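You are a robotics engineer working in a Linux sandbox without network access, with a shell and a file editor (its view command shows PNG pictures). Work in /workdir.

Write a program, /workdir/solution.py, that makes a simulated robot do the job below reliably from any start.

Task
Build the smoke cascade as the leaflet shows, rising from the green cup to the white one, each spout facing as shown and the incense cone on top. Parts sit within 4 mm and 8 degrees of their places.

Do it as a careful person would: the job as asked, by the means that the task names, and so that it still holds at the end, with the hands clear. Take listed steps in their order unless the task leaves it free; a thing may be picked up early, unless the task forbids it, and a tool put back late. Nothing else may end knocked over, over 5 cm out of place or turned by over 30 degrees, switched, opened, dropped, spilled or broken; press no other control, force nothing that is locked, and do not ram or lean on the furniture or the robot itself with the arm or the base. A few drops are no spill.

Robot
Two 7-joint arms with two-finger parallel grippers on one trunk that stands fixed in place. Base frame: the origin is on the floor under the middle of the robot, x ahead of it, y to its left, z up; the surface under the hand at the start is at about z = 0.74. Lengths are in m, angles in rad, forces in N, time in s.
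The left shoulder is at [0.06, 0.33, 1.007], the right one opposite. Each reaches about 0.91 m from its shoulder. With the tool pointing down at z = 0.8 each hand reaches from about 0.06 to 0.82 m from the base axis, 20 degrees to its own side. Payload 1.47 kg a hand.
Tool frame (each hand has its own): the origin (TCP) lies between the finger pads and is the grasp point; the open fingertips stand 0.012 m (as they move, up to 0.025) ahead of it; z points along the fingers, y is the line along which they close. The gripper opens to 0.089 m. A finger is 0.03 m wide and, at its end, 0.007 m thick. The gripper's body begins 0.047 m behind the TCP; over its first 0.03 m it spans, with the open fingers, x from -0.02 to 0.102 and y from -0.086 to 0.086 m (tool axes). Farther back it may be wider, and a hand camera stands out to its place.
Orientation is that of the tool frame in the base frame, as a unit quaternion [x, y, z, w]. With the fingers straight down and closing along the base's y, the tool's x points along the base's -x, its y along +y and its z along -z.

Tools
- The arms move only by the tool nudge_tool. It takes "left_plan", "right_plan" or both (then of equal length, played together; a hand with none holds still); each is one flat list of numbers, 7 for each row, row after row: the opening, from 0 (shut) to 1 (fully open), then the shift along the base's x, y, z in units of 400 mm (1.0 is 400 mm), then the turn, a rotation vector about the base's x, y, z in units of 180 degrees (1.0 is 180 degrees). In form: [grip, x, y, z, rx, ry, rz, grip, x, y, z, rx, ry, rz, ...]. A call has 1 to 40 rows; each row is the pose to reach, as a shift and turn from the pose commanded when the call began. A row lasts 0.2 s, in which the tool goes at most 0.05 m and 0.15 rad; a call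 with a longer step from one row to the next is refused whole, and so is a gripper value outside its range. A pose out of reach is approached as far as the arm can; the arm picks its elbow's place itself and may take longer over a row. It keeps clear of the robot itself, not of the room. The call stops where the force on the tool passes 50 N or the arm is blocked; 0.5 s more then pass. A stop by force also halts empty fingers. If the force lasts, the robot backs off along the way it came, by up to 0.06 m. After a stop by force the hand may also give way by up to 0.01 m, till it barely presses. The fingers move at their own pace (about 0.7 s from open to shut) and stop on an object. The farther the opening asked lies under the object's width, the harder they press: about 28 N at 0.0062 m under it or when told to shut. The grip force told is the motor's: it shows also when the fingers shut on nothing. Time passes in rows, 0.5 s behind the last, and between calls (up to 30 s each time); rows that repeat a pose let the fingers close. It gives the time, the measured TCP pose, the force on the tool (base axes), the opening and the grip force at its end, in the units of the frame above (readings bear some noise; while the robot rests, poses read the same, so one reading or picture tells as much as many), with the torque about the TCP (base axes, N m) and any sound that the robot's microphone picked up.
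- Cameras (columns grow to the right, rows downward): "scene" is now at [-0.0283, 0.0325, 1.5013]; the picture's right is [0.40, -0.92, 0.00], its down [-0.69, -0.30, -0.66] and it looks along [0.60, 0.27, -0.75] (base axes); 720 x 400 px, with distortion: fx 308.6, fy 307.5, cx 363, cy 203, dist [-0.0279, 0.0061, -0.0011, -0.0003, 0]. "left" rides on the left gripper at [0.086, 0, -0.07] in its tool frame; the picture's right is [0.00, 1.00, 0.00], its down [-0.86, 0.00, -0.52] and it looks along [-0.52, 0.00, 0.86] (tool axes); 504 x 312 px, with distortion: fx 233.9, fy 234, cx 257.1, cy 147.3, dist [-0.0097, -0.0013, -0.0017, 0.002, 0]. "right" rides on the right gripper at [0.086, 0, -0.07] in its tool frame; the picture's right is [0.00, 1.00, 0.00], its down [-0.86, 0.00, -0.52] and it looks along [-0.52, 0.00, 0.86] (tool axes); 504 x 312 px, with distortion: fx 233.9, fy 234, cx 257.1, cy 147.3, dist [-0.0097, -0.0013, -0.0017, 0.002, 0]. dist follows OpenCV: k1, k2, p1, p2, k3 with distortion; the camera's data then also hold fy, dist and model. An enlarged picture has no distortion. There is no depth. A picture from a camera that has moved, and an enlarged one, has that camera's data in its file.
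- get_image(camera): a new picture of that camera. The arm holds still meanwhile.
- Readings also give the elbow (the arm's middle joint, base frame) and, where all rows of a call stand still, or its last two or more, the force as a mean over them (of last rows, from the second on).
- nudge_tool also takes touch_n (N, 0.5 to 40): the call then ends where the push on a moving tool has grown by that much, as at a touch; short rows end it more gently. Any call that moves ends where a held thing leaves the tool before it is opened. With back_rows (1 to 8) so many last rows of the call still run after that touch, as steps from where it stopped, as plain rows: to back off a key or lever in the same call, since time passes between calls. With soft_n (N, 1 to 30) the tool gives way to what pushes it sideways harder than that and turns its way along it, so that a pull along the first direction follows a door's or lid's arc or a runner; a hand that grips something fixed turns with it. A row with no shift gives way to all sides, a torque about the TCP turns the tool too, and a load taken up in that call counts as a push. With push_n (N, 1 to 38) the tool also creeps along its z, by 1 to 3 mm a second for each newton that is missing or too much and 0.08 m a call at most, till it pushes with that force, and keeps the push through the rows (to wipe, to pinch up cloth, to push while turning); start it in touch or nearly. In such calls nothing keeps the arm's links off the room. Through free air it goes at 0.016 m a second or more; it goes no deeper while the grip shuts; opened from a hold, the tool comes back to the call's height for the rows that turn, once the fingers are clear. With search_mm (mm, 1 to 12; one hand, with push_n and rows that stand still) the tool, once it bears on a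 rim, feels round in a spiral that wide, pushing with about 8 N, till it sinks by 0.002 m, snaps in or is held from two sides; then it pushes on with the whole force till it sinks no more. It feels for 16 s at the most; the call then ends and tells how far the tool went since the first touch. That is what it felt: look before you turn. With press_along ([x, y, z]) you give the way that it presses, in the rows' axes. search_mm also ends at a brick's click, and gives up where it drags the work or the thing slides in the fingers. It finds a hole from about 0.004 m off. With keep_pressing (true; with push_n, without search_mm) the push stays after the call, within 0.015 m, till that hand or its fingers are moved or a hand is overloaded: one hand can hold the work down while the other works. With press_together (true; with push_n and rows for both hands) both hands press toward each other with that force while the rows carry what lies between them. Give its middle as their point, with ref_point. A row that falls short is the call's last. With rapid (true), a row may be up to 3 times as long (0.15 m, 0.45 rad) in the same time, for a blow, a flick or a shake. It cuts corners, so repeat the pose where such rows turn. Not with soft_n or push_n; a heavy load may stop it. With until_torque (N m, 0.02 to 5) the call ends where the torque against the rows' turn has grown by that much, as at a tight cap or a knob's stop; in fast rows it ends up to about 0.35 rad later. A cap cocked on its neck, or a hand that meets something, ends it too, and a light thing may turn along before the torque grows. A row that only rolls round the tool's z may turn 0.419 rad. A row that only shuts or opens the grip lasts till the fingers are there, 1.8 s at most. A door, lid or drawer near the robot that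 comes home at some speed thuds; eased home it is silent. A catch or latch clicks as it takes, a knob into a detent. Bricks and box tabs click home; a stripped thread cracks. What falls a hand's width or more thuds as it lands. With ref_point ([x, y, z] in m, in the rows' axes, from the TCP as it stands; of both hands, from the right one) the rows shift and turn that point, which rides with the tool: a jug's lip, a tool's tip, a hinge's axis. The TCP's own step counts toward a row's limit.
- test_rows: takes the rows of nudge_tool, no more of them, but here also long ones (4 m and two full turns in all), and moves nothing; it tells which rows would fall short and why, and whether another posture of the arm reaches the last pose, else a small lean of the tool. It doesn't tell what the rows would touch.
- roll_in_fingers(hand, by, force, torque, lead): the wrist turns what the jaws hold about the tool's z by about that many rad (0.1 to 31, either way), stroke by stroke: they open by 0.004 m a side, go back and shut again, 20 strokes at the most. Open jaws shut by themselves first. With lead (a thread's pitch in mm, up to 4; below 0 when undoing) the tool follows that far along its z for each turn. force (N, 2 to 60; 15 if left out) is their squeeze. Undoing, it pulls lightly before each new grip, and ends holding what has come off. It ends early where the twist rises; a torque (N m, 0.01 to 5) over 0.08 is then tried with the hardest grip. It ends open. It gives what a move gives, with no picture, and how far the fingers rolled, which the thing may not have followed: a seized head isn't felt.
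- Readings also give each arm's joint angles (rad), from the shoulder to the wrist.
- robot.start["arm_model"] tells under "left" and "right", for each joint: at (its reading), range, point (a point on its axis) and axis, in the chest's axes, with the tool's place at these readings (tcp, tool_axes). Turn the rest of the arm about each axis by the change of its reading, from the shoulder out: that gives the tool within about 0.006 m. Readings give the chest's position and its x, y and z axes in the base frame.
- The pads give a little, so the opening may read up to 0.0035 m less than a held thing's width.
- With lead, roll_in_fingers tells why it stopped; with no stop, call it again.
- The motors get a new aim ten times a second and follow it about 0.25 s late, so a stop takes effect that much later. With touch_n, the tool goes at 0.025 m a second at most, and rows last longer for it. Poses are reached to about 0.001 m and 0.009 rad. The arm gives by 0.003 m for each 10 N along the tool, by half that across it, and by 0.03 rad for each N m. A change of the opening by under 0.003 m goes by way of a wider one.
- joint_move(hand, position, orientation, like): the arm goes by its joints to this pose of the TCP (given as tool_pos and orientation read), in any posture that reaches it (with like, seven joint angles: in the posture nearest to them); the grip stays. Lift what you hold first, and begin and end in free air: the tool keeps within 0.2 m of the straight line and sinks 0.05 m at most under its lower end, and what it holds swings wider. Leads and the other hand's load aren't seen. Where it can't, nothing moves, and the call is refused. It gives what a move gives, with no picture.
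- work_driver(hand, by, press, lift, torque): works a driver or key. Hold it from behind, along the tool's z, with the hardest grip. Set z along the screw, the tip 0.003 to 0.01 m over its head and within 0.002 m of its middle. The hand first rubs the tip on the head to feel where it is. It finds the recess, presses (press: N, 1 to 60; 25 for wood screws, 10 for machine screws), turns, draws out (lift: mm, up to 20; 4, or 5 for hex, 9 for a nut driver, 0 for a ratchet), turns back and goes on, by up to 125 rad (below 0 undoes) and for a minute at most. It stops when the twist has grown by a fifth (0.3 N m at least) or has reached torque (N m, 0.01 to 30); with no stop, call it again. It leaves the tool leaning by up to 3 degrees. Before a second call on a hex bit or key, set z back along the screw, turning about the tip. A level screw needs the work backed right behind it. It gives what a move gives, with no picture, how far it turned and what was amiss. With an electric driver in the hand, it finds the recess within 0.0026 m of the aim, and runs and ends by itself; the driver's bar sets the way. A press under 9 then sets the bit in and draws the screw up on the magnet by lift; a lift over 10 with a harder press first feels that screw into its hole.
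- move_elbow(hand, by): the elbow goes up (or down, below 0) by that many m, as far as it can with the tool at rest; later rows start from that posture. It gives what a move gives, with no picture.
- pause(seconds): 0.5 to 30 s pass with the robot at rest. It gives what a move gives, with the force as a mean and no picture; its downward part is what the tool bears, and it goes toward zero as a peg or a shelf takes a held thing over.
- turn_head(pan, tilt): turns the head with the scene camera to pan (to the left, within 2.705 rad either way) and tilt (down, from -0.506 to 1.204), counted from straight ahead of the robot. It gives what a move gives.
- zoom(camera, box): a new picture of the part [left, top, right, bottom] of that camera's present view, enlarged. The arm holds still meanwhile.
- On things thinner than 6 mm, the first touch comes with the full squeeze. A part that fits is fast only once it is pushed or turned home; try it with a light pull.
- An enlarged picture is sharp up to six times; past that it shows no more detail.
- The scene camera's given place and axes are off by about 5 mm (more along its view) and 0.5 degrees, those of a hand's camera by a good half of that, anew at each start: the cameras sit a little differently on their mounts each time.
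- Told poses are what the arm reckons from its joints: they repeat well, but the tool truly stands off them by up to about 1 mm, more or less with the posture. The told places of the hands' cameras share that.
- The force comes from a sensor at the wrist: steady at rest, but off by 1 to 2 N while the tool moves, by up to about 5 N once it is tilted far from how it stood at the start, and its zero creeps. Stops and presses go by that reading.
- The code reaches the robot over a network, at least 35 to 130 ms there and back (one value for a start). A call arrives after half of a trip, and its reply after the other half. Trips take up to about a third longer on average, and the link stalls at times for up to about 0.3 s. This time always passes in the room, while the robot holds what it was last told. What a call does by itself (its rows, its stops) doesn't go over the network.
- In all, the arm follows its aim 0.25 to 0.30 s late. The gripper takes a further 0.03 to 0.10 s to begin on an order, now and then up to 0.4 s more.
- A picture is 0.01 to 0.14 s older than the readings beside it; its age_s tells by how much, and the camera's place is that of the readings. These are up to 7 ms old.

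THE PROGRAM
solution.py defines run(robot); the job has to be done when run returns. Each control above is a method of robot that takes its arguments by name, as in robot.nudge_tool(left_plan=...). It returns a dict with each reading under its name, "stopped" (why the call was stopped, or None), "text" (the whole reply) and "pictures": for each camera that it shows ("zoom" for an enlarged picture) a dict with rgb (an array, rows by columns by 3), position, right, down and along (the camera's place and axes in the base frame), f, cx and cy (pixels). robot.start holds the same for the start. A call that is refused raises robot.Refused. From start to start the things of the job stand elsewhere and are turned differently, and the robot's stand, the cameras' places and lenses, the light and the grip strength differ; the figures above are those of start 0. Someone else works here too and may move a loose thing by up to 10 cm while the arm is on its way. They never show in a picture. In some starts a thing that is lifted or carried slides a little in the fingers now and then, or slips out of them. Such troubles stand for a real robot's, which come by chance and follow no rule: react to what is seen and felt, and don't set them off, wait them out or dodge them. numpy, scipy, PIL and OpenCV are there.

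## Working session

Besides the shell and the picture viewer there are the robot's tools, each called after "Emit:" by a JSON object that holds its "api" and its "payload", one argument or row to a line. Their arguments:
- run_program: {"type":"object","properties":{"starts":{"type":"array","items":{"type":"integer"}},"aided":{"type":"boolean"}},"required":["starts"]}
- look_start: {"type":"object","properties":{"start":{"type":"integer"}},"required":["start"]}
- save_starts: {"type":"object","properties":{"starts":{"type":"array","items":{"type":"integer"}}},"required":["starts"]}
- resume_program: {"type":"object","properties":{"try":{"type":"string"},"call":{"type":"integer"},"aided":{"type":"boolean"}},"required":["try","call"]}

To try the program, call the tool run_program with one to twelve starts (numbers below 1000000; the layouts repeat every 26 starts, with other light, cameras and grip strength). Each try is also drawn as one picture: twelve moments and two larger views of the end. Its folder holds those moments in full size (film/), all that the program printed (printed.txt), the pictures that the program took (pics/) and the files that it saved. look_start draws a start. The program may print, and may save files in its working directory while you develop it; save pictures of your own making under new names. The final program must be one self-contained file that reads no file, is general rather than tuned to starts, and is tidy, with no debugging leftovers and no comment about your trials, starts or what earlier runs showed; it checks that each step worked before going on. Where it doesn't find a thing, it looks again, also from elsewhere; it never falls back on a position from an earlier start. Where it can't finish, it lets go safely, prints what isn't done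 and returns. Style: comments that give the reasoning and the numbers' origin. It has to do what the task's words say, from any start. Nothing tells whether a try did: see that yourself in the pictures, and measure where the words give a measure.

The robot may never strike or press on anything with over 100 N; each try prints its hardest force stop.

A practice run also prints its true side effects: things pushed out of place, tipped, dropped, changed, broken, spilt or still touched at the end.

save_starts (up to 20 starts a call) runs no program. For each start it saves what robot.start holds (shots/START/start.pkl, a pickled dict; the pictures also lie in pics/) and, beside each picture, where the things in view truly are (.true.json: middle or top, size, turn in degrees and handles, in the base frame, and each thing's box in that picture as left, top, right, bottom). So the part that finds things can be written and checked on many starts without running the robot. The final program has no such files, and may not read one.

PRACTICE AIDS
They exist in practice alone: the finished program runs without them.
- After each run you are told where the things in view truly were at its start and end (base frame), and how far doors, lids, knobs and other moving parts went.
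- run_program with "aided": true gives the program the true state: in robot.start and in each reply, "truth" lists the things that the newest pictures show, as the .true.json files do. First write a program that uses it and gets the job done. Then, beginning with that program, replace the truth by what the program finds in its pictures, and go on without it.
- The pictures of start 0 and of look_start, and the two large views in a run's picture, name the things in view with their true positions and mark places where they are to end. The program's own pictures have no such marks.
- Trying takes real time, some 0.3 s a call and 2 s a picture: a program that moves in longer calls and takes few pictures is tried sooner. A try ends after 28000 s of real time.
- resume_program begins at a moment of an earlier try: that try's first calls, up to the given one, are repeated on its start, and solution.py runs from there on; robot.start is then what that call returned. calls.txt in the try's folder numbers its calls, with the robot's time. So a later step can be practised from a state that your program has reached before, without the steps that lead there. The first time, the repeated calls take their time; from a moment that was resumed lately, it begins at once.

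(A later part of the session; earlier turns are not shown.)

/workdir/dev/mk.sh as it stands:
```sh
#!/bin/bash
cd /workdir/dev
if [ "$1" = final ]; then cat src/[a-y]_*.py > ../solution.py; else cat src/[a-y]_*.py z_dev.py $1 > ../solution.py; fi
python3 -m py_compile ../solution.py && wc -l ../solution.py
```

```bash
cd /workdir/dev; cat z_dev.py; echo ------; cat x4.py x5.py x2.py; echo -----; cat lib.py d.sh ed.py; echo ----; cat show.py; cat slides.py; ls ../; ls ../runs 2>/dev/null | tail -5
```

```text
# ================================================================ development only
import pickle,time,traceback
np.set_printoptions(precision=1,suppress=True,linewidth=220)
_D={'txt':[],'calls':[],'vis':[],'truth':[],'states':{},'t':0,'b':None}
def _log(*a): _D['txt'].append(f"{_D['t']:6.1f} #{len(_D['calls'])} "+' '.join(str(x) for x in a))
def _six(T): return np.r_[T[:3,3]*1000,turn_between(np.eye(4),T)/DEG]
_print=print
def print(*a): _log('PRINT',*a); _print(f"[{_D['t']:.0f}s]",*a)
class _Rec:
    def __init__(s,robot): s.robot=robot; s.start=robot.start; s.Refused=robot.Refused
    def __getattr__(s,n):
        def f(**kw):
            r=getattr(s.robot,n)(**kw); _D['calls'].append((n,kw,{k:v for k,v in r.items() if k!='pictures'})); _D['t']=r.get('time',_D['t'])
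            if 'truth' in r: _D['truth']=r['truth']
            for l in r['text'].split('\n'):
                if any(w in l for w in('sound','heard','thud','click','crack')): _log('TEXT',l)
            if r.get('stopped') and 'as much as was asked' not in r['stopped']: _log('STOP',r['stopped'])
            return r
        return f
def _true(t,T):
    for x in _D['truth']:
        if x['name'].replace(' spouted','').replace('black ','').replace('brass cone ','')==t.name and norm(np.array(x['centre'])-t.middle(T))<0.15:
            if t.name=='leaflet': return ''
            return f"err {(apply(T,t.corners.mean(0))-x['centre'])*1000} {wrap(yaw_of(T)-x['yaw']*DEG,t.period or 1e-9)/DEG:.1f} truetilt {x['tilt']}"
    return ''
def _snap(kind,view,name,extra=None):
    B=_D['b'].bench; a=_D['b'].arm
    _D['vis'].append(dict(kind=kind,name=name,png=cv2.imencode('.png',view.rgb.astype(np.uint8))[1],T=view.T,f=view.f,c=view.centre,t=_D['t'],
        state={t.name:(t.pose,t.doubt,t.on and t.on.name) for t in B.things},hand=view.hand and dict(width=a.width(),aim=a.aim,load=a.load and a.load.name,grip=a.grip),truth=_D['truth'],extra=extra))
    return _D['vis'][-1]
def _wrap(cls,name):
    def deco(g):
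        f=getattr(cls,name); setattr(cls,name,lambda *a,**k:g(f,*a,**k))
    return deco
@_wrap(Bench,'settle')
def _(f,*a): _D['settle']=f(*a); return _D['settle']
@_wrap(Bench,'track')
def _(f,s,view,t,*a):
    d=_snap('track',view,t.name); P=t.pose; r=f(s,view,t,*a); T,sc,sh=_D['settle']; d['out']=t.pose if r else T
    _log(f"v{len(_D['vis'])-1} track {t.name} {r} m{sc:.2f} sh{sh:.2f} d{(t.top(d['out'])-t.top(P))[:2]*1000} {turn_between(P,d['out'])[2]/DEG:.1f}",_true(t,d['out'])); return r
@_wrap(Bench,'find')
def _(f,s,views,t,c,reach,**k):
    ds=[_snap('find',v,t.name,(c,reach)) for v in views] if k or t.name in('basin','leaflet','stem holder') else []
    t0=time.time(); r=f(s,views,t,c,reach,**k)
    for d in ds: d['out']=t.pose if r else None
    _log(f"v{len(_D['vis'])-1} find {t.name} {r} {time.time()-t0:.1f}s",f"lean{lean_of(t.pose)/DEG:.0f} "+_true(t,t.pose) if r else ''); return r
@_wrap(Bench,'tumble')
def _(f,*a): r=f(*a); _D.setdefault('tumbles',[]).append(r); return r
@_wrap(Bench,'pin_down')
def _(f,s,views,t):
    ds=[_snap('pin',v,t.name) for v in views]; t0=time.time(); _D['tumbles']=[]; r=f(s,views,t); T=t.pose if r else max(_D['tumbles'],key=lambda x:x[1])[0]
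    for d in ds: d['out']=T
    _log(f"v{len(_D['vis'])-2} pin {t.name} {r} {time.time()-t0:.1f}s lean{lean_of(T)/DEG:.0f} up{(T-t.laid(T))[2,3]*1000:.1f}",_true(t,T),' '.join(f'{lean_of(P)/DEG:.0f}:{m:.2f}' for P,m in _D['tumbles'])); return r
@_wrap(Builder,'check_grip')
def _(f,s,arm,view):
    d=_snap('grip',view,arm.load.name); G=arm.grip; d['out']=arm.aim@G; f(s,arm,view); d['out']=arm.aim@arm.grip; p=arm.load
    _log(f"v{len(_D['vis'])-1} grip {p.name} w{arm.width()*1000:.1f} m{match(view,p.mesh,d['out'],view.hand[:-1])[0]:.2f} foot(tool){(arm.grip-G)[:3,3]*1000} {turn_between(G,arm.grip)/DEG}",_true(p,d['out']))
def _plan(f,s,p):
    t0=time.time(); r=f(s,p); T=r.start@r.hold; tl=lambda T:round(np.arcsin(-T[2,0])/DEG)
    _log(f"PLAN {p.name} {r.arm.side} c{r.cost:.1f} w{r.width*1000:.0f} tilt{tl(T)} post{np.array(r.arm.posture(T))*[1000,1]}",'' if r.place is None else f"-> {r.place[:2,3]*1000} tilt{tl(r.place@r.hold)} lean{lean_of(r.place)/DEG:.0f}",f"{time.time()-t0:.1f}s"); return r
_wrap(Builder,'plan')(_plan); _wrap(Builder,'plan_turn')(_plan)
@_wrap(Arm,'can_follow')
def _(f,s,stops):
    r=f(s,stops)
    if not r: _log('CANT',s.side,_D['calls'][-1][2]['text'][:150])
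    return r
@_wrap(Arm,'lower')
def _(f,s,depth,force):
    r=f(s,depth,force); _log(f"lower {depth*1000:.1f} left {r*1000:.1f} F{s.reading('wrist_force')} {'touch' if s.reply['stopped'] else ''} side{s.aim[:3,:2].T@(s.measured()-s.aim)[:3,3]*1000}"); return r
@_wrap(Arm,'ease')
def _(f,s,h,zero):
    n=len(_D['calls']); A=s.aim; r=f(s,h,zero); C=[c[2] for c in _D['calls'][n:]]
    _log(f"ease left {r*1000:.1f} side{A[:3,:2].T@(s.aim-A)[:3,3]*1000}",' '.join(f"{(c[s.side+'_tool_pos'][2]+s.offset[2]-h)*1000:.0f}"+(f"/{norm(c[s.side+'_wrist_force']-zero):.0f}" if norm(c[s.side+'_wrist_force']-zero)>1.5 else '') for c in C)); return r
def _state(b):
    return dict(things={t.name:(t.pose,t.doubt,t.on and t.on.name,t.last) for t in b.bench.things},spots=b.spots,arm=b.arm and b.arm.side,
        arms=[dict(mount=a.mount,offset=a.offset,aim=a.aim,opening=a.opening,grip=a.grip,reply={k:v for k,v in a.reply.items() if k!='pictures'},load=a.load and a.load.name) for a in b.arms],
        cams={k:{**v,'rgb':np.zeros(v['rgb'].shape,bool)} for k,v in b.robot.start['pictures'].items()})
@_wrap(Builder,'recover')
def _(f,s,*a): _D['states'][len(_D['calls'])]=_state(s); _log('STATE'); return f(s,*a)
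@_wrap(Builder,'advance')
def _(f,s,*a): _D['states'][len(_D['calls'])]=_state(s); return f(s,*a)
@_wrap(Arm,'move')
def _(f,s,T,*a):
    try: f(s,T,*a)
    except Trouble: _log('MOVEFAIL',_six(T),_six(s.aim),s.reading('joint angles'),s.posture(T)); raise
    if norm(np.array(s.reading('wrist_force')))>8: _log('FORCE',s.reading('wrist_force'))
@_wrap(Arm,'calibrate')
def _(f,s): r=f(s); _log('calib',s.side,r,_six(inv(MOUNT)@s.mount)); return r
@_wrap(Builder,'__init__')
def _(f,s,robot): _D['b']=s; f(s,robot)
_run=run
def run(robot):
    t0=time.time()
    try: _run(_Rec(robot))
    except Exception: _log(traceback.format_exc()); _print(traceback.format_exc()[-600:])
    finally:
        _log('real',round(time.time()-t0)); open('dev.txt','w').write('\n'.join(_D['txt'])+'\n'); pickle.dump({k:_D[k] for k in('calls','vis','states')},open('log.pkl','wb'))
------
# resume from a logged state: RES maps the call number to a run
def _resume(robot,run,call):
    st=pickle.load(open(f'/workdir/runs/{run}/log.pkl','rb'))['states']; st=st[max(k for k in st if k<=call)]
    robot.start={**st['arms'][0]['reply'],**robot.start,'pictures':st['cams'],'head pan, tilt':[0,0]}
    b=Builder(robot); N={t.name:t for t in b.bench.things}
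    for n,(P,d,on,last) in st['things'].items(): N[n].pose,N[n].doubt,N[n].on,N[n].last=P,d,on and N[on],last
    b.spots=st['spots']
    for a,s in zip(b.arms,st['arms']):
        a.__dict__.update(s); a.load=s['load'] and N[s['load']]
        if st['arm']==a.side: b.arm=a
    return b
def _run(robot):
    b=_resume(robot,'021_start38',139); p=b.next_part(); b.recover(p,False)
    for _ in range(12):
        if b.next_part() is p: b.advance(p)
@_wrap(Builder,'recover')
def _(f,s,*a):
    _D['n']=_D.get('n',0)+1
    if s.arm and s.arm.load and not s.arm.squeezes() or _D['n']>1:
        s.robot.pause(seconds=3); _D['states'][len(_D['calls'])]=_state(s); _log('STATE'); raise Trouble('stop for statistics')
    return f(s,*a)
-----
import sys,pickle,glob,time,json
sys.path.insert(0,'/workdir/dev')
from sheet import sheet
for _f in sorted(glob.glob('/workdir/dev/src/[a-y]_*.py')): exec(compile(open(_f).read(),_f,'exec'))
np.set_printoptions(precision=2,suppress=True,linewidth=200)
def load(run): return pickle.load(open(glob.glob(f'/workdir/runs/{run}*/log.pkl')[0],'rb'))
def pic(r): return list(r['pictures'].values())[0]
def draw(v,items,k=1,gamma=0.7,occ=(),count=400):
    im=cv2.resize((255*(v.rgb/255.)**gamma).astype(np.uint8),None,fx=k,fy=k,interpolation=cv2.INTER_CUBIC)
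    for i,(m,T) in enumerate(items):
        for p in v.project(outline(v,m,T,[o for j,o in enumerate(items) if j!=i]+list(occ),count)[0]):
            if np.abs(p).max()<5000: cv2.circle(im,tuple(np.round(((p+0.5)*k-0.5)*16).astype(int)),10,(255,0,0),-1,cv2.LINE_AA,4)
    return im
def toolT(s,h):
    T=pose(s[h+'_tool_pos']); T[:3,:3]=Rotation.from_quat(s[h+'_orientation']).as_matrix(); return T
def six(T): return np.r_[T[:3,3]*1000,turn_between(np.eye(4),T)/DEG]
#!/bin/bash
# d.sh RUN [from to]
f=$(ls -d /workdir/runs/$1*|head -1)/dev.txt
awk -v a=${2:-0} -v b=${3:-9999} '$1>=a && $1<=b' $f | sed 's/  */ /g; s/\[ /[/g; s/ \]/]/g; s/truetilt/tt/; s/foot(tool)//; s/True/T/' | cut -c1-170
def sub(f,a,b):
    f='/workdir/dev/'+f; s=open(f).read(); assert s.count(a)==1,(f,a,s.count(a)); open(f,'w').write(s.replace(a,b))
def between(f,a,b,new):
    f='/workdir/dev/'+f; s=open(f).read(); i=s.index(a); j=s.index(b,i) if b else len(s); open(f,'w').write(s[:i]+new+s[j:])
----
# python3 show.py RUN i j k ... : overlays of logged vision calls
from lib import *
def restore(d,B=None):
    B=B or Bench(); N={t.name:t for t in B.things}
    for n,(P,doubt,on) in d['state'].items(): N[n].pose,N[n].doubt,N[n].on=P,doubt,on and N[on]
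    v=View(dict(rgb=cv2.imdecode(d['png'],1),f=d['f'],cx=d['c'][0],cy=d['c'][1]),d['T']); h=d['hand']
    if h:
        v.hand=[(finger_mesh(h['width'],True),h['aim'])]
        if h['load']: v.hand.append((N[h['load']].mesh,h['aim']@h['grip']))
    return B,N,v
def overlay(d,B=None,k=1):
    B,N,v=restore(d,B); t=N[d['name']]; T=d.get('out')
    if T is None: return draw(v,[],k)
    return draw(v,[(t.mesh,T)],k,occ=v.hand[:1] if d['kind']=='grip' else B.blockers(v,t,T) if t.pose is not None else v.hand,count=250)
if __name__=='__main__':
    V=load(sys.argv[1])['vis']; idx=[j for a in sys.argv[2:] for j in (range(*map(int,a.split(':'))) if ':' in a else [int(a)])]; B=Bench()
    k=1.5 if len(idx)<=4 else 1
    ims=[overlay(V[i],B,k) for i in idx]; ims=[cv2.resize(i,(int(504*k),int(504*k*i.shape[0]/i.shape[1])),interpolation=cv2.INTER_AREA) if i.shape[1]>504*k+2 else i for i in ims]
    sheet(ims,2 if len(idx)<=4 else 3,'/workdir/dev/v.png',labels=[f"{i} {V[i]['kind']} {V[i]['name']}" for i in idx])
# true pose of the held part in the tool frame, per call; prints changes
from lib import *
for run in sys.argv[1:]:
  for f in sorted(glob.glob(f'/workdir/runs/{run}*/log.pkl')):
    L=pickle.load(open(f,'rb')); print(f.split('/')[3]); prev={}; last={}
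    for i,(n,kw,r) in enumerate(L['calls']):
        if 'truth' not in r or 'left_tool_pos' not in r: continue
        held=None
        for h in('left','right'):
            if r[h+'_gripper_force']>3:
                T=toolT(r,h); c=[x for x in r['truth'] if norm((np.array(x['centre'])-T[:3,3])[:2])<0.03 and x['name'] not in('black basin','stem holder')]
                if not c: continue
                x=min(c,key=lambda x:norm(np.array(x['centre'])+UP*x['size'][2]/2-T[:3,3])); held=x['name']; p=apply(inv(T),x['centre'])*1000; tl=x['tilt']
                if h in prev and prev[h][0]==held and (norm(p-prev[h][1])>2.2): print(f"  #{i+1} {r['time']} {held} slid {(p-prev[h][1]).round(1)} tilt {prev[h][2]}->{tl} w{r[h+'_width']} {'touch' if 'touch_n' in kw else ''}")
                prev[h]=(held,p,tl)
            else: prev.pop(h,None)
        for x in r['truth']:
            if x['name'] in last and x['name']!=held and last[x['name']][2] and norm(np.array(x['centre'])-last[x['name']][0])>0.004 and x['centre'][1]<0.7:
                print(f"  #{i+1} {r['time']} {x['name']} moved {(np.array(x['centre'])-last[x['name']][0])*1000} yaw {last[x['name']][1]}->{x['yaw']} tilt {x['tilt']}")
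            last[x['name']]=(np.array(x['centre']),x['yaw'],x['name']!=held)
__pycache__
dev
pics
runs
shots
solution.py
start0
021_start48
021_start49
021_start50
022_start38
023_start38
```

```bash
cd /workdir/dev; ./mk.sh
```

```text
1730 ../solution.py
```

Emit:
{"api": "run_program", "payload": {
  "starts": [40,41,45,47,48,49],
  "aided": true
}}

```text
start 40: the program ran to its end; ended at 534 s after 399 calls; force stops 0; side effects: none; picture: runs/024_start40/film.png
truly, at the start (base frame, m): black basin middle [0.621, 0.029, 0.753], turned -100.0 degrees; shortest stem middle [0.643, 0.226, 0.773], turned -93.0 degrees; green spouted cup middle [0.538, -0.281, 0.756], turned -101.0 degrees; short stem middle [0.647, 0.318, 0.785], turned -93.0 degrees; yellow spouted cup middle [0.546, 0.205, 0.756], turned -115.0 degrees; long stem middle [0.641, 0.18, 0.797], turned -93.0 degrees; blue spouted cup middle [0.508, -0.163, 0.756], turned -79.0 degrees; longest stem middle [0.645, 0.272, 0.809], turned -93.0 degrees; white spouted cup middle [0.485, 0.356, 0.756], turned 86.0 degrees; brass cone collar middle [0.736, -0.212, 0.753], turned -61.0 degrees; incense cone middle [0.654, -0.364, 0.758], turned 103.0 degrees; raw paste bar middle [0.452, 0.845, 0.746], turned -90.0 degrees; raw paste bar middle [0.499, 0.845, 0.746], turned -90.0 degrees; raw paste bar middle [0.405, 0.845, 0.746], turned -90.0 degrees; raw paste bar middle [0.546, 0.845, 0.746], turned -90.0 degrees; wooden punch middle [0.595, 0.845, 0.756], turned -90.0 degrees
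truly, at the end (base frame, m): black basin middle [0.621, 0.029, 0.753], turned -100.0 degrees; shortest stem middle [0.595, -0.011, 0.773], turned -100.0 degrees; green spouted cup middle [0.589, -0.01, 0.803], turned 170.0 degrees; short stem middle [0.603, 0.032, 0.785], turned -100.0 degrees; yellow spouted cup middle [0.602, 0.025, 0.827], turned -100.0 degrees; long stem middle [0.646, 0.024, 0.797], turned 170.0 degrees; blue spouted cup middle [0.64, 0.024, 0.851], turned 170.0 degrees; longest stem middle [0.654, 0.067, 0.809], turned -11.0 degrees; white spouted cup middle [0.653, 0.061, 0.875], turned -102.0 degrees; brass cone collar middle [0.655, 0.068, 0.89], turned -94.0 degrees; incense cone middle [0.655, 0.068, 0.916], turned 138.0 degrees
[534s] The smoke cascade is built.

start 41: the program ran to its end; ended at 495 s after 363 calls; force stops 0; side effects: none; picture: runs/024_start41/film.png
truly, at the start (base frame, m): black basin middle [0.696, 0.088, 0.753], turned -98.0 degrees; shortest stem middle [0.724, 0.328, 0.773], turned -88.0 degrees; green spouted cup middle [0.679, -0.193, 0.756], turned 151.0 degrees; short stem middle [0.721, 0.42, 0.785], turned -88.0 degrees; yellow spouted cup middle [0.53, 0.026, 0.756], turned -172.0 degrees; long stem middle [0.725, 0.282, 0.797], turned -88.0 degrees; blue spouted cup middle [0.701, -0.089, 0.756], turned 115.0 degrees; longest stem middle [0.723, 0.374, 0.809], turned -88.0 degrees; white spouted cup middle [0.592, 0.44, 0.756], turned 19.0 degrees; brass cone collar middle [0.525, -0.045, 0.753], turned -169.0 degrees; incense cone middle [0.768, -0.117, 0.758], turned 129.0 degrees; raw paste bar middle [0.455, 0.895, 0.746], turned -90.0 degrees; raw paste bar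 middle [0.502, 0.895, 0.746], turned -90.0 degrees
truly, at the end (base frame, m): black basin middle [0.696, 0.088, 0.753], turned -98.0 degrees; green spouted cup middle [0.666, 0.048, 0.803], turned 172.0 degrees; short stem middle [0.678, 0.091, 0.785], turned -98.0 degrees; yellow spouted cup middle [0.677, 0.084, 0.827], turned -99.0 degrees; long stem middle [0.722, 0.084, 0.797], turned -99.0 degrees; blue spouted cup middle [0.715, 0.085, 0.851], turned 171.0 degrees; longest stem middle [0.728, 0.127, 0.809], turned -99.0 degrees; white spouted cup middle [0.727, 0.122, 0.875], turned -98.0 degrees; brass cone collar middle [0.729, 0.127, 0.89], turned -68.0 degrees; incense cone middle [0.729, 0.127, 0.916], turned 164.0 degrees
[101s] Trying again: the right arm: stopped in row 5 (right hand): the held thing left the tool; the commanded pose is now the measured one.
[495s] The smoke cascade is built.

start 45: the program ran to its end; ended at 269 s after 195 calls; force stops 0; side effects: none; picture: runs/024_start45/film.png
truly, at the start (base frame, m): black basin middle [0.499, 0.483, 0.753], turned 54.0 degrees; shortest stem middle [0.413, 0.673, 0.773], turned -46.0 degrees; green spouted cup middle [0.617, 0.137, 0.756], turned -179.0 degrees; short stem middle [0.349, 0.739, 0.785], turned -46.0 degrees; long stem middle [0.445, 0.639, 0.797], turned -46.0 degrees; blue spouted cup middle [0.34, 0.389, 0.756], turned -146.0 degrees; longest stem middle [0.381, 0.706, 0.809], turned -46.0 degrees; white spouted cup middle [0.285, 0.442, 0.756], turned -136.0 degrees; brass cone collar middle [0.612, 0.256, 0.753], turned -19.0 degrees; incense cone middle [0.785, 0.267, 0.758], turned -31.0 degrees; stem holder middle [0.397, 0.689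, 0.752], turned -46.0 degrees; leaflet middle [0.659, 0.628, 0.873], turned -46.0 degrees
truly, at the end (base frame, m): black basin middle [0.499, 0.483, 0.753], turned 54.0 degrees; shortest stem middle [0.539, 0.508, 0.773], turned -36.0 degrees; green spouted cup middle [0.545, 0.505, 0.803], turned -36.0 degrees; short stem middle [0.514, 0.473, 0.785], turned 54.0 degrees; yellow spouted cup middle [0.518, 0.478, 0.827], turned 54.0 degrees; long stem middle [0.478, 0.499, 0.797], turned 143.0 degrees; blue spouted cup middle [0.34, 0.389, 0.756], turned -146.0 degrees; longest stem middle [0.381, 0.706, 0.809], turned -46.0 degrees; white spouted cup middle [0.285, 0.442, 0.756], turned -136.0 degrees; brass cone collar middle [0.612, 0.256, 0.753], turned -19.0 degrees; incense cone middle [0.785, 0.267, 0.758], turned -31.0 degrees; stem holder middle [0.397, 0.689, 0.752], turned -46.0 degrees
[251s] Trying again: no hold on the blue cup is free and in reach.
[253s] Trying again: no hold on the blue cup is free and in reach.
[255s] Trying again: no hold on the blue cup is free and in reach.
[258s] Trying again: no hold on the blue cup is free and in reach.
[260s] Trying again: no hold on the blue cup is free and in reach.
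[262s] Trying again: no hold on the blue cup is free and in reach.
[264s] Stopped: no hold on the blue cup is free and in reach.
[269s] Not fitted: blue cup, longest stem, white cup, collar, incense cone.

start 47: the program ran to its end; ended at 388 s after 307 calls; force stops 0; side effects: none; picture: runs/024_start47/film.png
truly, at the start (base frame, m): black basin middle [0.494, 0.442, 0.753], turned -136.0 degrees; shortest stem middle [0.383, 0.6, 0.773], turned -12.0 degrees; green spouted cup middle [0.444, 0.259, 0.756], turned 87.0 degrees; short stem middle [0.293, 0.618, 0.785], turned -12.0 degrees; yellow spouted cup middle [0.317, 0.408, 0.756], turned -175.0 degrees; long stem middle [0.428, 0.591, 0.797], turned -12.0 degrees; blue spouted cup middle [0.707, 0.141, 0.756], turned -171.0 degrees; longest stem middle [0.338, 0.609, 0.809], turned -12.0 degrees; white spouted cup middle [0.211, 0.523, 0.756], turned -86.0 degrees; brass cone collar middle [0.659, 0.248, 0.753], turned -49.0 degrees; incense cone middle [0.78, 0.357, 0.758], turned -99.0 degrees; stem holder middle [0.361, 0.605, 0.752], turned -12.0 degrees
truly, at the end (base frame, m): black basin middle [0.494, 0.442, 0.753], turned -136.0 degrees; shortest stem middle [0.45, 0.425, 0.773], turned -46.0 degrees; green spouted cup middle [0.446, 0.429, 0.803], turned 134.0 degrees; short stem middle [0.481, 0.455, 0.785], turned 45.0 degrees; yellow spouted cup middle [0.477, 0.451, 0.827], turned -137.0 degrees; long stem middle [0.512, 0.423, 0.797], turned -136.0 degrees; blue spouted cup middle [0.508, 0.427, 0.851], turned 134.0 degrees; longest stem middle [0.544, 0.453, 0.809], turned 43.0 degrees; white spouted cup middle [0.539, 0.449, 0.875], turned -136.0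 degrees; brass cone collar middle [0.544, 0.453, 0.89], turned -28.0 degrees; incense cone middle [0.545, 0.453, 0.916], turned -78.0 degrees; stem holder middle [0.361, 0.605, 0.752], turned -12.0 degrees
[388s] The smoke cascade is built.

start 48: the program ran to its end; ended at 804 s after 575 calls; force stops 0; side effects: none; picture: runs/024_start48/film.png
truly, at the start (base frame, m): black basin middle [0.563, -0.119, 0.753], turned -69.0 degrees; shortest stem middle [0.655, 0.221, 0.773], turned -87.0 degrees; green spouted cup middle [0.386, -0.089, 0.756], turned 97.0 degrees; short stem middle [0.65, 0.312, 0.785], turned -87.0 degrees; yellow spouted cup middle [0.487, 0.418, 0.756], turned -136.0 degrees; long stem middle [0.657, 0.175, 0.797], turned -87.0 degrees; blue spouted cup middle [0.509, -0.285, 0.756], turned -116.0 degrees; longest stem middle [0.653, 0.266, 0.809], turned -87.0 degrees; white spouted cup middle [0.442, 0.205, 0.756], turned -178.0 degrees; brass cone collar middle [0.664, -0.348, 0.753], turned -99.0 degrees; incense cone middle [0.717, -0.32, 0.758], turned -82.0 degrees; raw paste bar middle [0.449, 0.845, 0.746], turned -90.0 degrees; wooden punch middle [0.545, 0.845, 0.756], turned -90.0 degrees; raw paste bar middle [0.496, 0.845, 0.746], turned -90.0 degrees; raw paste bar middle [0.402, 0.845, 0.746], turned -90.0 degrees; wooden punch middle [0.593, 0.845, 0.756], turned -90.0 degrees
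truly, at the end (base frame, m): black basin middle [0.562, -0.119, 0.753], turned -70.0 degrees; shortest stem middle [0.56, -0.167, 0.773], turned -70.0 degrees; green spouted cup middle [0.554, -0.17, 0.803], turned -160.0 degrees; short stem middle [0.545, -0.125, 0.785], turned -160.0 degrees; yellow spouted cup middle [0.547, -0.131, 0.827], turned -70.0 degrees; long stem middle [0.586, -0.111, 0.797], turned -160.0 degrees; blue spouted cup middle [0.581, -0.113, 0.851], turned -160.0 degrees; longest stem middle [0.571, -0.069, 0.809], turned 20.0 degrees; white spouted cup middle [0.573, -0.075, 0.875], turned -70.0 degrees; brass cone collar middle [0.572, -0.07, 0.89], turned -84.0 degrees; incense cone middle [0.572, -0.07, 0.916], turned -63.0 degrees
[169s] Trying again: the left arm: stopped in row 9 (left hand): the held thing left the tool; the commanded pose is now the measured one.
[170s] Trying again: the left arm: it fell short.
[179s] Trying again: the short stem lies where no hold on it is free and in reach.
[353s] Trying again: the short stem does not go home.
[442s] Trying again: the left arm: stopped in row 5 (left hand): the held thing left the tool; the commanded pose is now the measured one.
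[804s] The smoke cascade is built.

start 49: the program ran to its end; ended at 447 s after 330 calls; force stops 0; side effects: none; picture: runs/024_start49/film.png
truly, at the start (base frame, m): black basin middle [0.705, 0.091, 0.753], turned -83.0 degrees; shortest stem middle [0.735, 0.309, 0.773], turned -78.0 degrees; green spouted cup middle [0.746, -0.263, 0.756], turned 122.0 degrees; short stem middle [0.715, 0.399, 0.785], turned -78.0 degrees; yellow spouted cup middle [0.538, 0.296, 0.756], turned -109.0 degrees; long stem middle [0.744, 0.264, 0.797], turned -78.0 degrees; blue spouted cup middle [0.627, -0.092, 0.756], turned 9.0 degrees; longest stem middle [0.725, 0.354, 0.809], turned -78.0 degrees; white spouted cup middle [0.625, 0.246, 0.756], turned -164.0 degrees; brass cone collar middle [0.707, -0.058, 0.753], turned 2.0 degrees; incense cone middle [0.568, -0.051, 0.758], turned -88.0 degrees; raw paste bar middle [0.455, 0.895, 0.746], turned -90.0 degrees; raw paste bar middle [0.502, 0.895, 0.746], turned -90.0 degrees
truly, at the end (base frame, m): black basin middle [0.705, 0.091, 0.753], turned -83.0 degrees; green spouted cup middle [0.686, 0.045, 0.803], turned -173.0 degrees; short stem middle [0.687, 0.089, 0.785], turned -83.0 degrees; yellow spouted cup middle [0.687, 0.082, 0.827], turned -83.0 degrees; blue spouted cup middle [0.725, 0.093, 0.851], turned -173.0 degrees; longest stem middle [0.726, 0.138, 0.809], turned 7.0 degrees; white spouted cup middle [0.727, 0.132, 0.875], turned -84.0 degrees; brass cone collar middle [0.726, 0.137, 0.89], turned 9.0 degrees; incense cone middle [0.727, 0.137, 0.916], turned -60.0 degrees
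[447s] The smoke cascade is built.
```

```bash
cd /workdir/dev; ./d.sh 024_start41 85 200; echo; ./d.sh 024_start48 150 620 | grep -v "^[0-9.]* #[0-9]* lower"
```

```text
 92.4 #65 v17 track green cup T m0.81 sh1.00 d[0.7 -4.9] 0.4 err [-1.2 -1.1 0.2] 0.2 tt 0
 92.4 #65 PLAN green cup right c1.6 w55 tilt-8 post[122.1 0.3] 0.0s
 94.5 #67 v18 track green cup T m0.77 sh1.00 d[-0.2 0.3] -0.4 err [-1.3 -0.8 0.2] -0.2 tt 0
 98.0 #69 lower 25.0 left 0.0 F[0.0, -0.5, 0.4] side[-0.1 0.5]
 101.1 #71 STOP stopped in row 5 (right hand): the held thing left the tool; the commanded pose is now the measured one
 101.1 #71 MOVEFAIL [680.3 -196.2 807.1 178.8 -10.5 12.5] [679.9 -197. 807.4 179.1 -10.6 12.] [0.225, 0.648, -0.002, 1.641, -0.059, 0.726, 0.382] (np.float64(0.1210156747
 101.1 #71 PRINT Trying again: the right arm: stopped in row 5 (right hand): the held thing left the tool; the commanded pose is now the measured one.
 101.1 #71 STATE
 103.2 #73 v19 find green cup T 2.8s lean22 err [11.7 -5.4 2.4] 36.6 tt 0
 111.3 #77 v20 pin green cup T 3.6s lean0 up0.0 err [-0.2 0.1 0.1] 0.4 tt 0 2:0.76 26:0.53 169:0.40 3:0.71 22:0.61 163:0.37
 111.3 #77 PLAN green cup right c1.9 w55 tilt-8 post[120.1 0.3] 0.0s
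 119.7 #80 v22 track green cup False m0.07 sh1.00 d[14.9 -7.3] -1.0 err [58.8 -88.2 0.2] 8.4 tt 0
 122.6 #83 v23 track green cup False m0.09 sh1.00 d[-24.2 21.6] -11.0 err [20.2 -58.4 0.1] -1.7 tt 0
 126.7 #85 v24 track green cup False m0.15 sh1.00 d[2.4 26.6] 13.2 err [45.8 -55.5 0.1] 22.6 tt 0
 128.3 #87 v25 find green cup T 1.9s lean14 err [2.1 -2.2 3.] 1.0 tt 0
 135.9 #91 v26 pin green cup T 5.4s lean0 up0.0 err [-0.2 0.1 0.1] 0.4 tt 0 2:0.81 3:0.65 23:0.49 6:0.63 4:0.77 19:0.63
 135.9 #91 PLAN green cup right c1.6 w55 tilt-8 post[135.6 0.7] 0.0s
 142.4 #93 v28 track green cup T m0.82 sh1.00 d[-1.1 0.] 0.3 err [-1.3 0.1 0.2] 0.6 tt 0
 145.9 #95 lower 25.0 left -0.2 F[0.1, -0.2, 0.5] side[0.7 -0.3]
 153.1 #101 v29 grip green cup w55.6 m0.72 [-0. 0. -0.5] [0. -0.1 -0.1] err [-1.1 -1.2 0.4] -0.2 tt 1
 153.1 #101 v30 track shortest stem T m0.62 sh0.46 d[-1.8 -1.4] -0.3 err [-2. -0.8 -0.] -0.5 tt 0
 162.4 #110 ease left 0.6 side[-1.9 -0.2] 11 9 7 4 2 1/2 1/3
 163.4 #112 v31 grip green cup w55.6 m0.74 [-0.2 -0. -0.] [0. -0.4 -0.1] err [-0.7 -0.9 0.8] -0.1 tt 1
 166.3 #115 v32 track basin T m0.87 sh0.19 d[0.3 -0.2] -0.3 err [-1.4 -1.1 1.] -0.7 tt 0
 166.3 #115 v33 track green cup T m0.77 sh1.00 d[-0.2 0.4] 0.4 err [-1.4 -0.6 0.2] -0.4 tt 0
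 166.3 #115 PLAN short stem left c1.4 w12 tilt0 post[52.7 -1.5] 0.0s
 178.8 #121 v34 track short stem T m0.78 sh0.78 d[-0.1 -3.1] 0.1 err [0.2 -1.9 0.] -0.3 tt 0
 182.4 #123 lower 25.0 left 0.0 F[-0.2, 0.1, 0.2] side[0.3 1.]
 191.3 #129 v35 grip short stem w11.9 m0.84 [-0.3 -0.4 -1.7] [0.1 -0.2 0.4] err [-0.3 -1.3 1.] -0.0 tt 1
 191.3 #129 v36 track basin T m0.77 sh0.43 d[1.1 0.2] 0.2 err [-0.3 -0.9 1.] -0.5 tt 0

 156.8 #102 v23 track short stem T m0.75 sh0.78 d[0.3 -3.6] -0.1 err [0.4 -1.5 0.] -0.2 tt 0
 161.4 #104 lower 25.0 left 0.4 F[-0.3, 0.1, -0.1] side[0.4 0.5]
 168.9 #108 STOP stopped in row 9 (left hand): the held thing left the tool; the commanded pose is now the measured one
 168.9 #108 MOVEFAIL [543.7 -121.3 920.8 103.3 147.4 -0.] [565.8 52.5 905.6 -110.9 -141.8 -0.5] [0.492, 0.408, 0.014, 1.682, -0.014, 1.047, 2.328] (np.float64(0.041761104
 168.9 #108 PRINT Trying again: the left arm: stopped in row 9 (left hand): the held thing left the tool; the commanded pose is now the measured one.
 168.9 #108 STATE
 170.5 #109 MOVEFAIL [554.1 79.3 958.1 100. 149.7 -0.] [551. 74.5 958.9 100.9 148.9 -0.4] [0.489, 0.286, -0.01, 1.702, 0.007, 1.152, 2.426] (np.float64(0.1314822155158435
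 170.5 #109 PRINT Trying again: the left arm: it fell short.
 170.5 #109 STATE
 171.6 #111 v24 find short stem T 1.4s lean51 err [57.1 -20. -8.3] 10.8 tt 0
 179.3 #115 v25 pin short stem T 2.1s lean90 up11.8 err [56.9 -13.6 -17.3] 37.5 tt 0 65:0.26 94:0.48 83:0.47 90:0.49 82:0.47 90:0.53
 179.3 #115 PRINT Trying again: the short stem lies where no hold on it is free and in reach.
 179.3 #115 STATE
 187.2 #122 v30 find short stem T 14.4s lean84 err [18.7 8.3 -27.] 3.9 tt 0
 212.0 #127 v31 pin short stem T 2.4s lean0 up4.0 err [-0.5 0.3 4.] -1.2 tt 0 90:0.39 0:0.95 90:0.46 89:0.45 93:0.42 90:0.46
 212.0 #127 PLAN short stem left c2.7 w12 tilt0 post[186.7 -1.9] 0.2s
 217.3 #130 v33 track short stem T m0.95 sh1.00 d[-0.3 0.3] 1.5 err [-0.8 0.6 4.] 0.2 tt 0
 221.0 #132 lower 25.0 left -0.2 F[-0.2, 0.2, 0.0] side[0. -0.]
 229.4 #138 v34 grip short stem w12.0 m0.77 [-0.8 0.5 0.6] [-0.2 -0.7 -0.4] err [-0.4 -0.2 3.6] 0.1 tt 1
 229.4 #138 v35 track basin T m0.60 sh0.43 d[1.4 -4.1] -0.4 err [0.7 -5. 1.] -1.4 tt 0
 238.2 #146 ease left 21.6 side[-0.5 -0.4] 22/2 22/3 22/3 22/3 22/3 22/4
 239.3 #147 ease left -1.4 side[0.4 -0.] 1
 240.4 #149 v36 grip short stem w12.0 m0.79 [0. -0. 0.] [0.1 0. -0.3] err [-0.9 0.1 4.] 0.3 tt 0
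 240.4 #149 v37 track basin T m0.51 sh0.43 d[-0.1 -0.2] -0.4 err [0.6 -5.2 1.] -1.9 tt 0
 248.5 #156 ease left 21.5 side[-0.5 -0.5] 22/4 22/3 22/4 22/2 22/3
 249.6 #157 ease left -0.3 side[0.3 0.] 0
 250.7 #159 v38 grip short stem w12.0 m0.76 [-6. -0.3 10.7] [0.1 -5.1 0.] err [0.2 -2.7 -7.1] 0.1 tt 1
 250.7 #159 v39 track basin T m0.52 sh0.43 d[0.2 -0.] -0.1 err [0.7 -5.3 1.] -2.0 tt 0
 252.5 #161 v40 grip short stem w12.0 m0.79 [-0. -0.1 -0.] [0.1 -0. -0.1] err [0.2 -2.4 -7.4] 0.8 tt 6
 252.5 #161 v41 track basin T m0.62 sh0.42 d[-0.3 0.5] 0.1 err [0.5 -4.8 1.] -1.9 tt 0
 265.0 #172 ease left 9.4 side[-2.5 -0.4] 19 16 13 10 10/3 9/3 9/4 10/3 9/4
 272.3 #179 ease left -1.3 side[2. 0.1] -12 -10 -8 -5 -3 -1 1
 273.3 #181 v42 grip short stem w12.0 m0.77 [0.2 -0. -0.1] [0. 0.1 -0.3] err [0.1 -2.4 -7.2] 0.6 tt 6
 273.3 #181 v43 track basin T m0.58 sh0.42 d[0.1 0.2] 0.1 err [0.6 -4.6 1.] -1.8 tt 0
 291.9 #198 ease left 2.9 side[-1.5 -1.7] 19 15 13 10 9/3 9/4 8/3 8/4 5/2 4/3 4/3 4/3 3/3 3/3 3/4
 302.5 #208 ease left -1.4 side[2.9 0.3] -20/3 -17 -15 -13 -11 -9 -6 -4 -1 1
 303.5 #210 v44 grip short stem w12.0 m0.78 [-0.6 0.1 0.1] [-0. -0.4 0.1] err [0.3 -2. -7.8] 1.1 tt 6
 303.5 #210 v45 track basin T m0.59 sh0.44 d[-1.1 0.3] -0.3 err [0.5 -4.4 1.] -1.1 tt 0
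 317.4 #222 ease left 9.8 side[-2.6 -0.7] 20 18 15 13 10 10/3 10/4 10/4 10/3 10/3
 323.7 #228 ease left -2.1 side[1.7 0.1] -11 -8 -5 -2 -0 2
 324.9 #230 v46 grip short stem w12.0 m0.79 [0.7 -0.1 -0.2] [0.1 0.5 -0.2] err [0.3 -2.1 -7.1] 1.3 tt 7
 324.9 #230 v47 track basin T m0.60 sh0.44 d[-1.3 0.5] 1.5 err [-0.8 -3.9 1.] 0.4 tt 0
 340.4 #244 ease left 1.3 side[-0.9 0.8] 19 16 13 10 9/2 9/5 8/5 5 3/2 2/3 2/5 1/4
 341.4 #246 v48 grip short stem w12.0 m0.74 [5.3 0. -12.3] [0.1 3. -0.4] err [-0.7 0.1 5.5] 1.8 tt 6
 353.2 #257 ease left -1.0 side[2.3 0.3] -22/3 -19 -17 -15 -13 -11 -8 -6 -4 -2 1
 353.2 #257 PRINT Trying again: the short stem does not go home.
 353.2 #257 STATE
 371.2 #263 lower 30.0 left 6.0 F[-0.2, 0.3, 0.8] touch side[1.9 0.6]
 375.6 #267 v49 track short stem T m0.90 sh1.00 d[4.1 -2.8] -1.7 err [-2.9 0.2 0.] -0.4 tt 0
 375.6 #267 PLAN short stem right c1.3 w12 tilt0 post[208.5 -0.3] 0.1s
 387.8 #272 v50 track short stem T m0.97 sh1.00 d[1.8 -1.4] 0.9 err [-1.1 -1.2 0.] 0.5 tt 0
 391.5 #274 lower 25.0 left -0.1 F[0.1, 0.4, -0.4] side[0.6 -0.4]
 399.6 #280 v51 grip short stem w12.0 m0.85 [0.5 0.2 0.4] [0. 0.5 -0.3] err [-0.1 -0.6 -0.] 0.3 tt 0
 399.6 #280 v52 track basin T m0.75 sh0.41 d[0.1 3.6] -0.0 err [-0.7 -0.3 1.] 0.4 tt 0
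 413.6 #293 ease left 0.1 side[-0.8 0.1] 20 18 16 14 12 10 7 4 2 0 0/4
 414.6 #295 v53 grip short stem w12.0 m0.74 [2. -0.2 -0.1] [0.2 1.7 -0.2] err [0.3 0.6 0.4] 0.6 tt 0
 417.7 #298 v54 track basin T m0.73 sh0.32 d[0.6 -0.7] 1.1 err [-0.1 -0.9 1.] 1.5 tt 0
 417.7 #298 v55 track short stem T m0.83 sh0.77 d[0.6 -0.1] -1.7 err [0.8 -0.6 0.] -0.2 tt 0
 428.8 #302 v56 track yellow cup T m0.84 sh1.00 d[1. 0.] 0.4 err [-1.8 0.3 0.2] -0.3 tt 0
 428.8 #302 PLAN yellow cup left c0.3 w52 tilt0 post[163.5 2.2] 0.0s
 435.4 #305 v57 track yellow cup T m0.77 sh1.00 d[2.7 1.5] -0.7 err [0.8 1.8 0.1] -1.0 tt 0
 439.1 #307 lower 25.0 left 0.2 F[-0.4, 0.5, 0.4] side[-0.4 0.5]
 442.5 #309 STOP stopped in row 5 (left hand): the held thing left the tool; the commanded pose is now the measured one
 442.5 #309 MOVEFAIL [491.9 423.6 807.9 97.3 -151.4 0.] [491.6 423.5 809. 97.5 -151.2 -0.] [-0.152, 0.175, -0.061, 2.339, 0.019, 0.632, -2.224] (np.float64(0.168990322232
 442.5 #309 PRINT Trying again: the left arm: stopped in row 5 (left hand): the held thing left the tool; the commanded pose is now the measured one.
 442.5 #309 STATE
 444.5 #311 v58 find yellow cup T 1.3s lean19 err [3.8 8.7 1.7] -137.2 tt 0
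 451.6 #315 v59 pin yellow cup T 2.7s lean0 up4.0 err [-0.4 0.5 4.1] 0.2 tt 0 1:0.84 1:0.84 15:0.65 1:0.84 166:0.39 6:0.73
 451.6 #315 PLAN yellow cup left c0.2 w52 tilt0 post[165.8 2.1] 0.0s
 459.5 #318 v61 track yellow cup False m0.17 sh0.99 d[-21.1 11.5] 12.2 err [46.5 16.2 4.1] 14.4 tt 0
 462.3 #321 v62 track yellow cup False m0.23 sh1.00 d[-23.4 17.9] 17.2 err [44.7 22.5 4.1] 19.5 tt 0
 466.6 #323 v63 track yellow cup False m0.13 sh1.00 d[-25.3 29.2] 42.8 err [45.1 33.2 4.1] 45.1 tt 0
 468.2 #325 v64 find yellow cup T 2.1s lean45 err [-0. 4. 2.4] -117.0 tt 0
 475.9 #329 v65 pin yellow cup T 2.4s lean0 up4.1 err [0.6 0.8 4.2] -0.4 tt 0 36:0.54 9:0.67 0:0.87 24:0.56 153:0.37 162:0.37
 475.9 #329 PLAN yellow cup left c0.5 w52 tilt0 post[100.8 -0.1] 0.0s
 482.3 #331 v67 track yellow cup T m0.75 sh1.00 d[0.7 0.2] -0.3 err [1.3 1. 4.2] -0.7 tt 0
 486.0 #333 lower 25.0 left -0.5 F[-0.3, 0.7, 0.6] side[-0.2 0.1]
 496.1 #339 v68 grip yellow cup w52.0 m0.78 [0.1 -0. 1.2] [-0. 0.3 0.] err [-0.6 -0.3 2.8] -0.5 tt 1
 496.1 #339 v69 track short stem T m0.76 sh0.65 d[-0.6 -1.4] -0.0 err [-0.4 -1.9 0.] 1.5 tt 0
 508.1 #350 ease left 3.1 side[-0.4 -0.4] 10 7 5 3 3/3 3/4 3/4 3/4 3/4
 513.3 #355 ease left -0.1 side[0.1 -0.2] -9 -6 -4 -2 0
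 514.4 #357 v70 grip yellow cup w52.0 m0.78 [0. 0. 0.] [-0.1 0.1 0.1] err [-1.4 -0.4 3.7] -0.7 tt 1
 514.4 #357 v71 track short stem T m0.76 sh0.71 d[-0.1 -0.1] -0.0 err [-0.5 -3. 0.] 1.5 tt 0
 527.7 #369 ease left 3.1 side[-0.2 -0.3] 12 10 8 6 4 3/3 3/3 3/3 3/3 3/3
 531.9 #373 ease left -1.4 side[0. -0.2] -8 -5 -2 1
 533.0 #375 v72 grip yellow cup w52.0 m0.77 [-0. -0. 0.1] [-0.1 -0. -0.] err [-0.9 -0. 2.4] -0.2 tt 1
 533.0 #375 v73 track short stem T m0.81 sh0.70 d[0.3 -0.7] -1.8 err [-0.2 -2.7 0.] -1.3 tt 1
 544.1 #385 ease left 2.4 side[-0.7 -0.8] 10 6 3 2/3 2/3 2/3 2/4 2/4
 545.2 #387 v74 grip yellow cup w52.0 m0.77 [-0. -0. 0.1] [-0.1 -0. -0.1] err [-1.5 0.1 3.] -0.1 tt 1
 548.3 #390 v75 track basin T m0.28 sh0.21 d[0.1 -0.8] -0.1 err [-0.2 -4.4 1.] -0.4 tt 0
 548.3 #390 v76 track yellow cup T m0.70 sh1.00 d[-0.1 1.6] 0.0 err [-0.4 -2. 0.2] -0.4 tt 0
 548.3 #390 PLAN long stem left c1.9 w12 tilt-8 post[88.8 -1.9] 0.1s
 553.4 #393 v77 track long stem T m0.95 sh0.82 d[-0.1 -0.8] 0.1 err [-0. -3.1 0.] -0.2 tt 0
 557.1 #395 lower 25.0 left -0.4 F[-0.4, 0.6, 0.4] side[-0.4 0.3]
 565.7 #401 v78 grip long stem w12.0 m0.82 [1.3 -0.2 -0.3] [0.1 0.8 -0.1] err [-1.8 -1.1 0.4] 0.1 tt 0
 565.7 #401 v79 track basin T m0.60 sh0.50 d[-2.7 1.6] 0.4 err [-2.9 -2.8 1.] -0.0 tt 0
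 576.9 #411 ease left 16.5 side[-0.7 0.5] 20 18 17 17/3 17/3 17/3 17/3 16/4
 580.1 #414 ease left -2.7 side[1.6 -0.4] -4 -0 3
 581.2 #416 v80 grip long stem w12.0 m0.78 [1.2 -0.1 0.1] [0.1 0.8 0.1] err [-1.7 -1.2 0.9] -0.0 tt 1
 581.2 #416 v81 track basin T m0.63 sh0.49 d[-0.2 0.2] -0.0 err [-3.1 -2.7 1.] -0.0 tt 0
 595.7 #429 ease left 0.7 side[-2.3 -1.9] 19 17/2 17/5 16/4 16/5 13 10 7 3 1 1/4
 596.7 #431 v82 grip long stem w12.0 m0.80 [3.6 0.1 0.3] [-0.1 2.3 0.2] err [-0.6 -0.6 0.8] -0.3 tt 1
 599.9 #434 v83 track basin T m0.73 sh0.46 d[0.5 1.2] -0.4 err [-2.6 -1.5 1.] -0.4 tt 0
 599.9 #434 v84 track long stem T m0.86 sh0.85 d[-0.7 -0.2] 0.5 err [-2.8 -0.9 0.] 0.1 tt 0
 603.0 #436 v85 track blue cup T m0.83 sh1.00 d[4.9 1.3] 0.8 err [-2.5 0.6 0.1] 1.2 tt 0
 603.0 #436 PLAN blue cup right c0.6 w48 tilt0 post[176.2 -0.6] 0.0s
 614.3 #441 v86 track blue cup T m0.78 sh1.00 d[1.4 -1.] -1.2 err [-1.2 -0.3 0.2] -0.0 tt 0
 618.0 #443 lower 25.0 left -0.1 F[-0.1, 0.5, -0.2] side[0.1 0.6]
```

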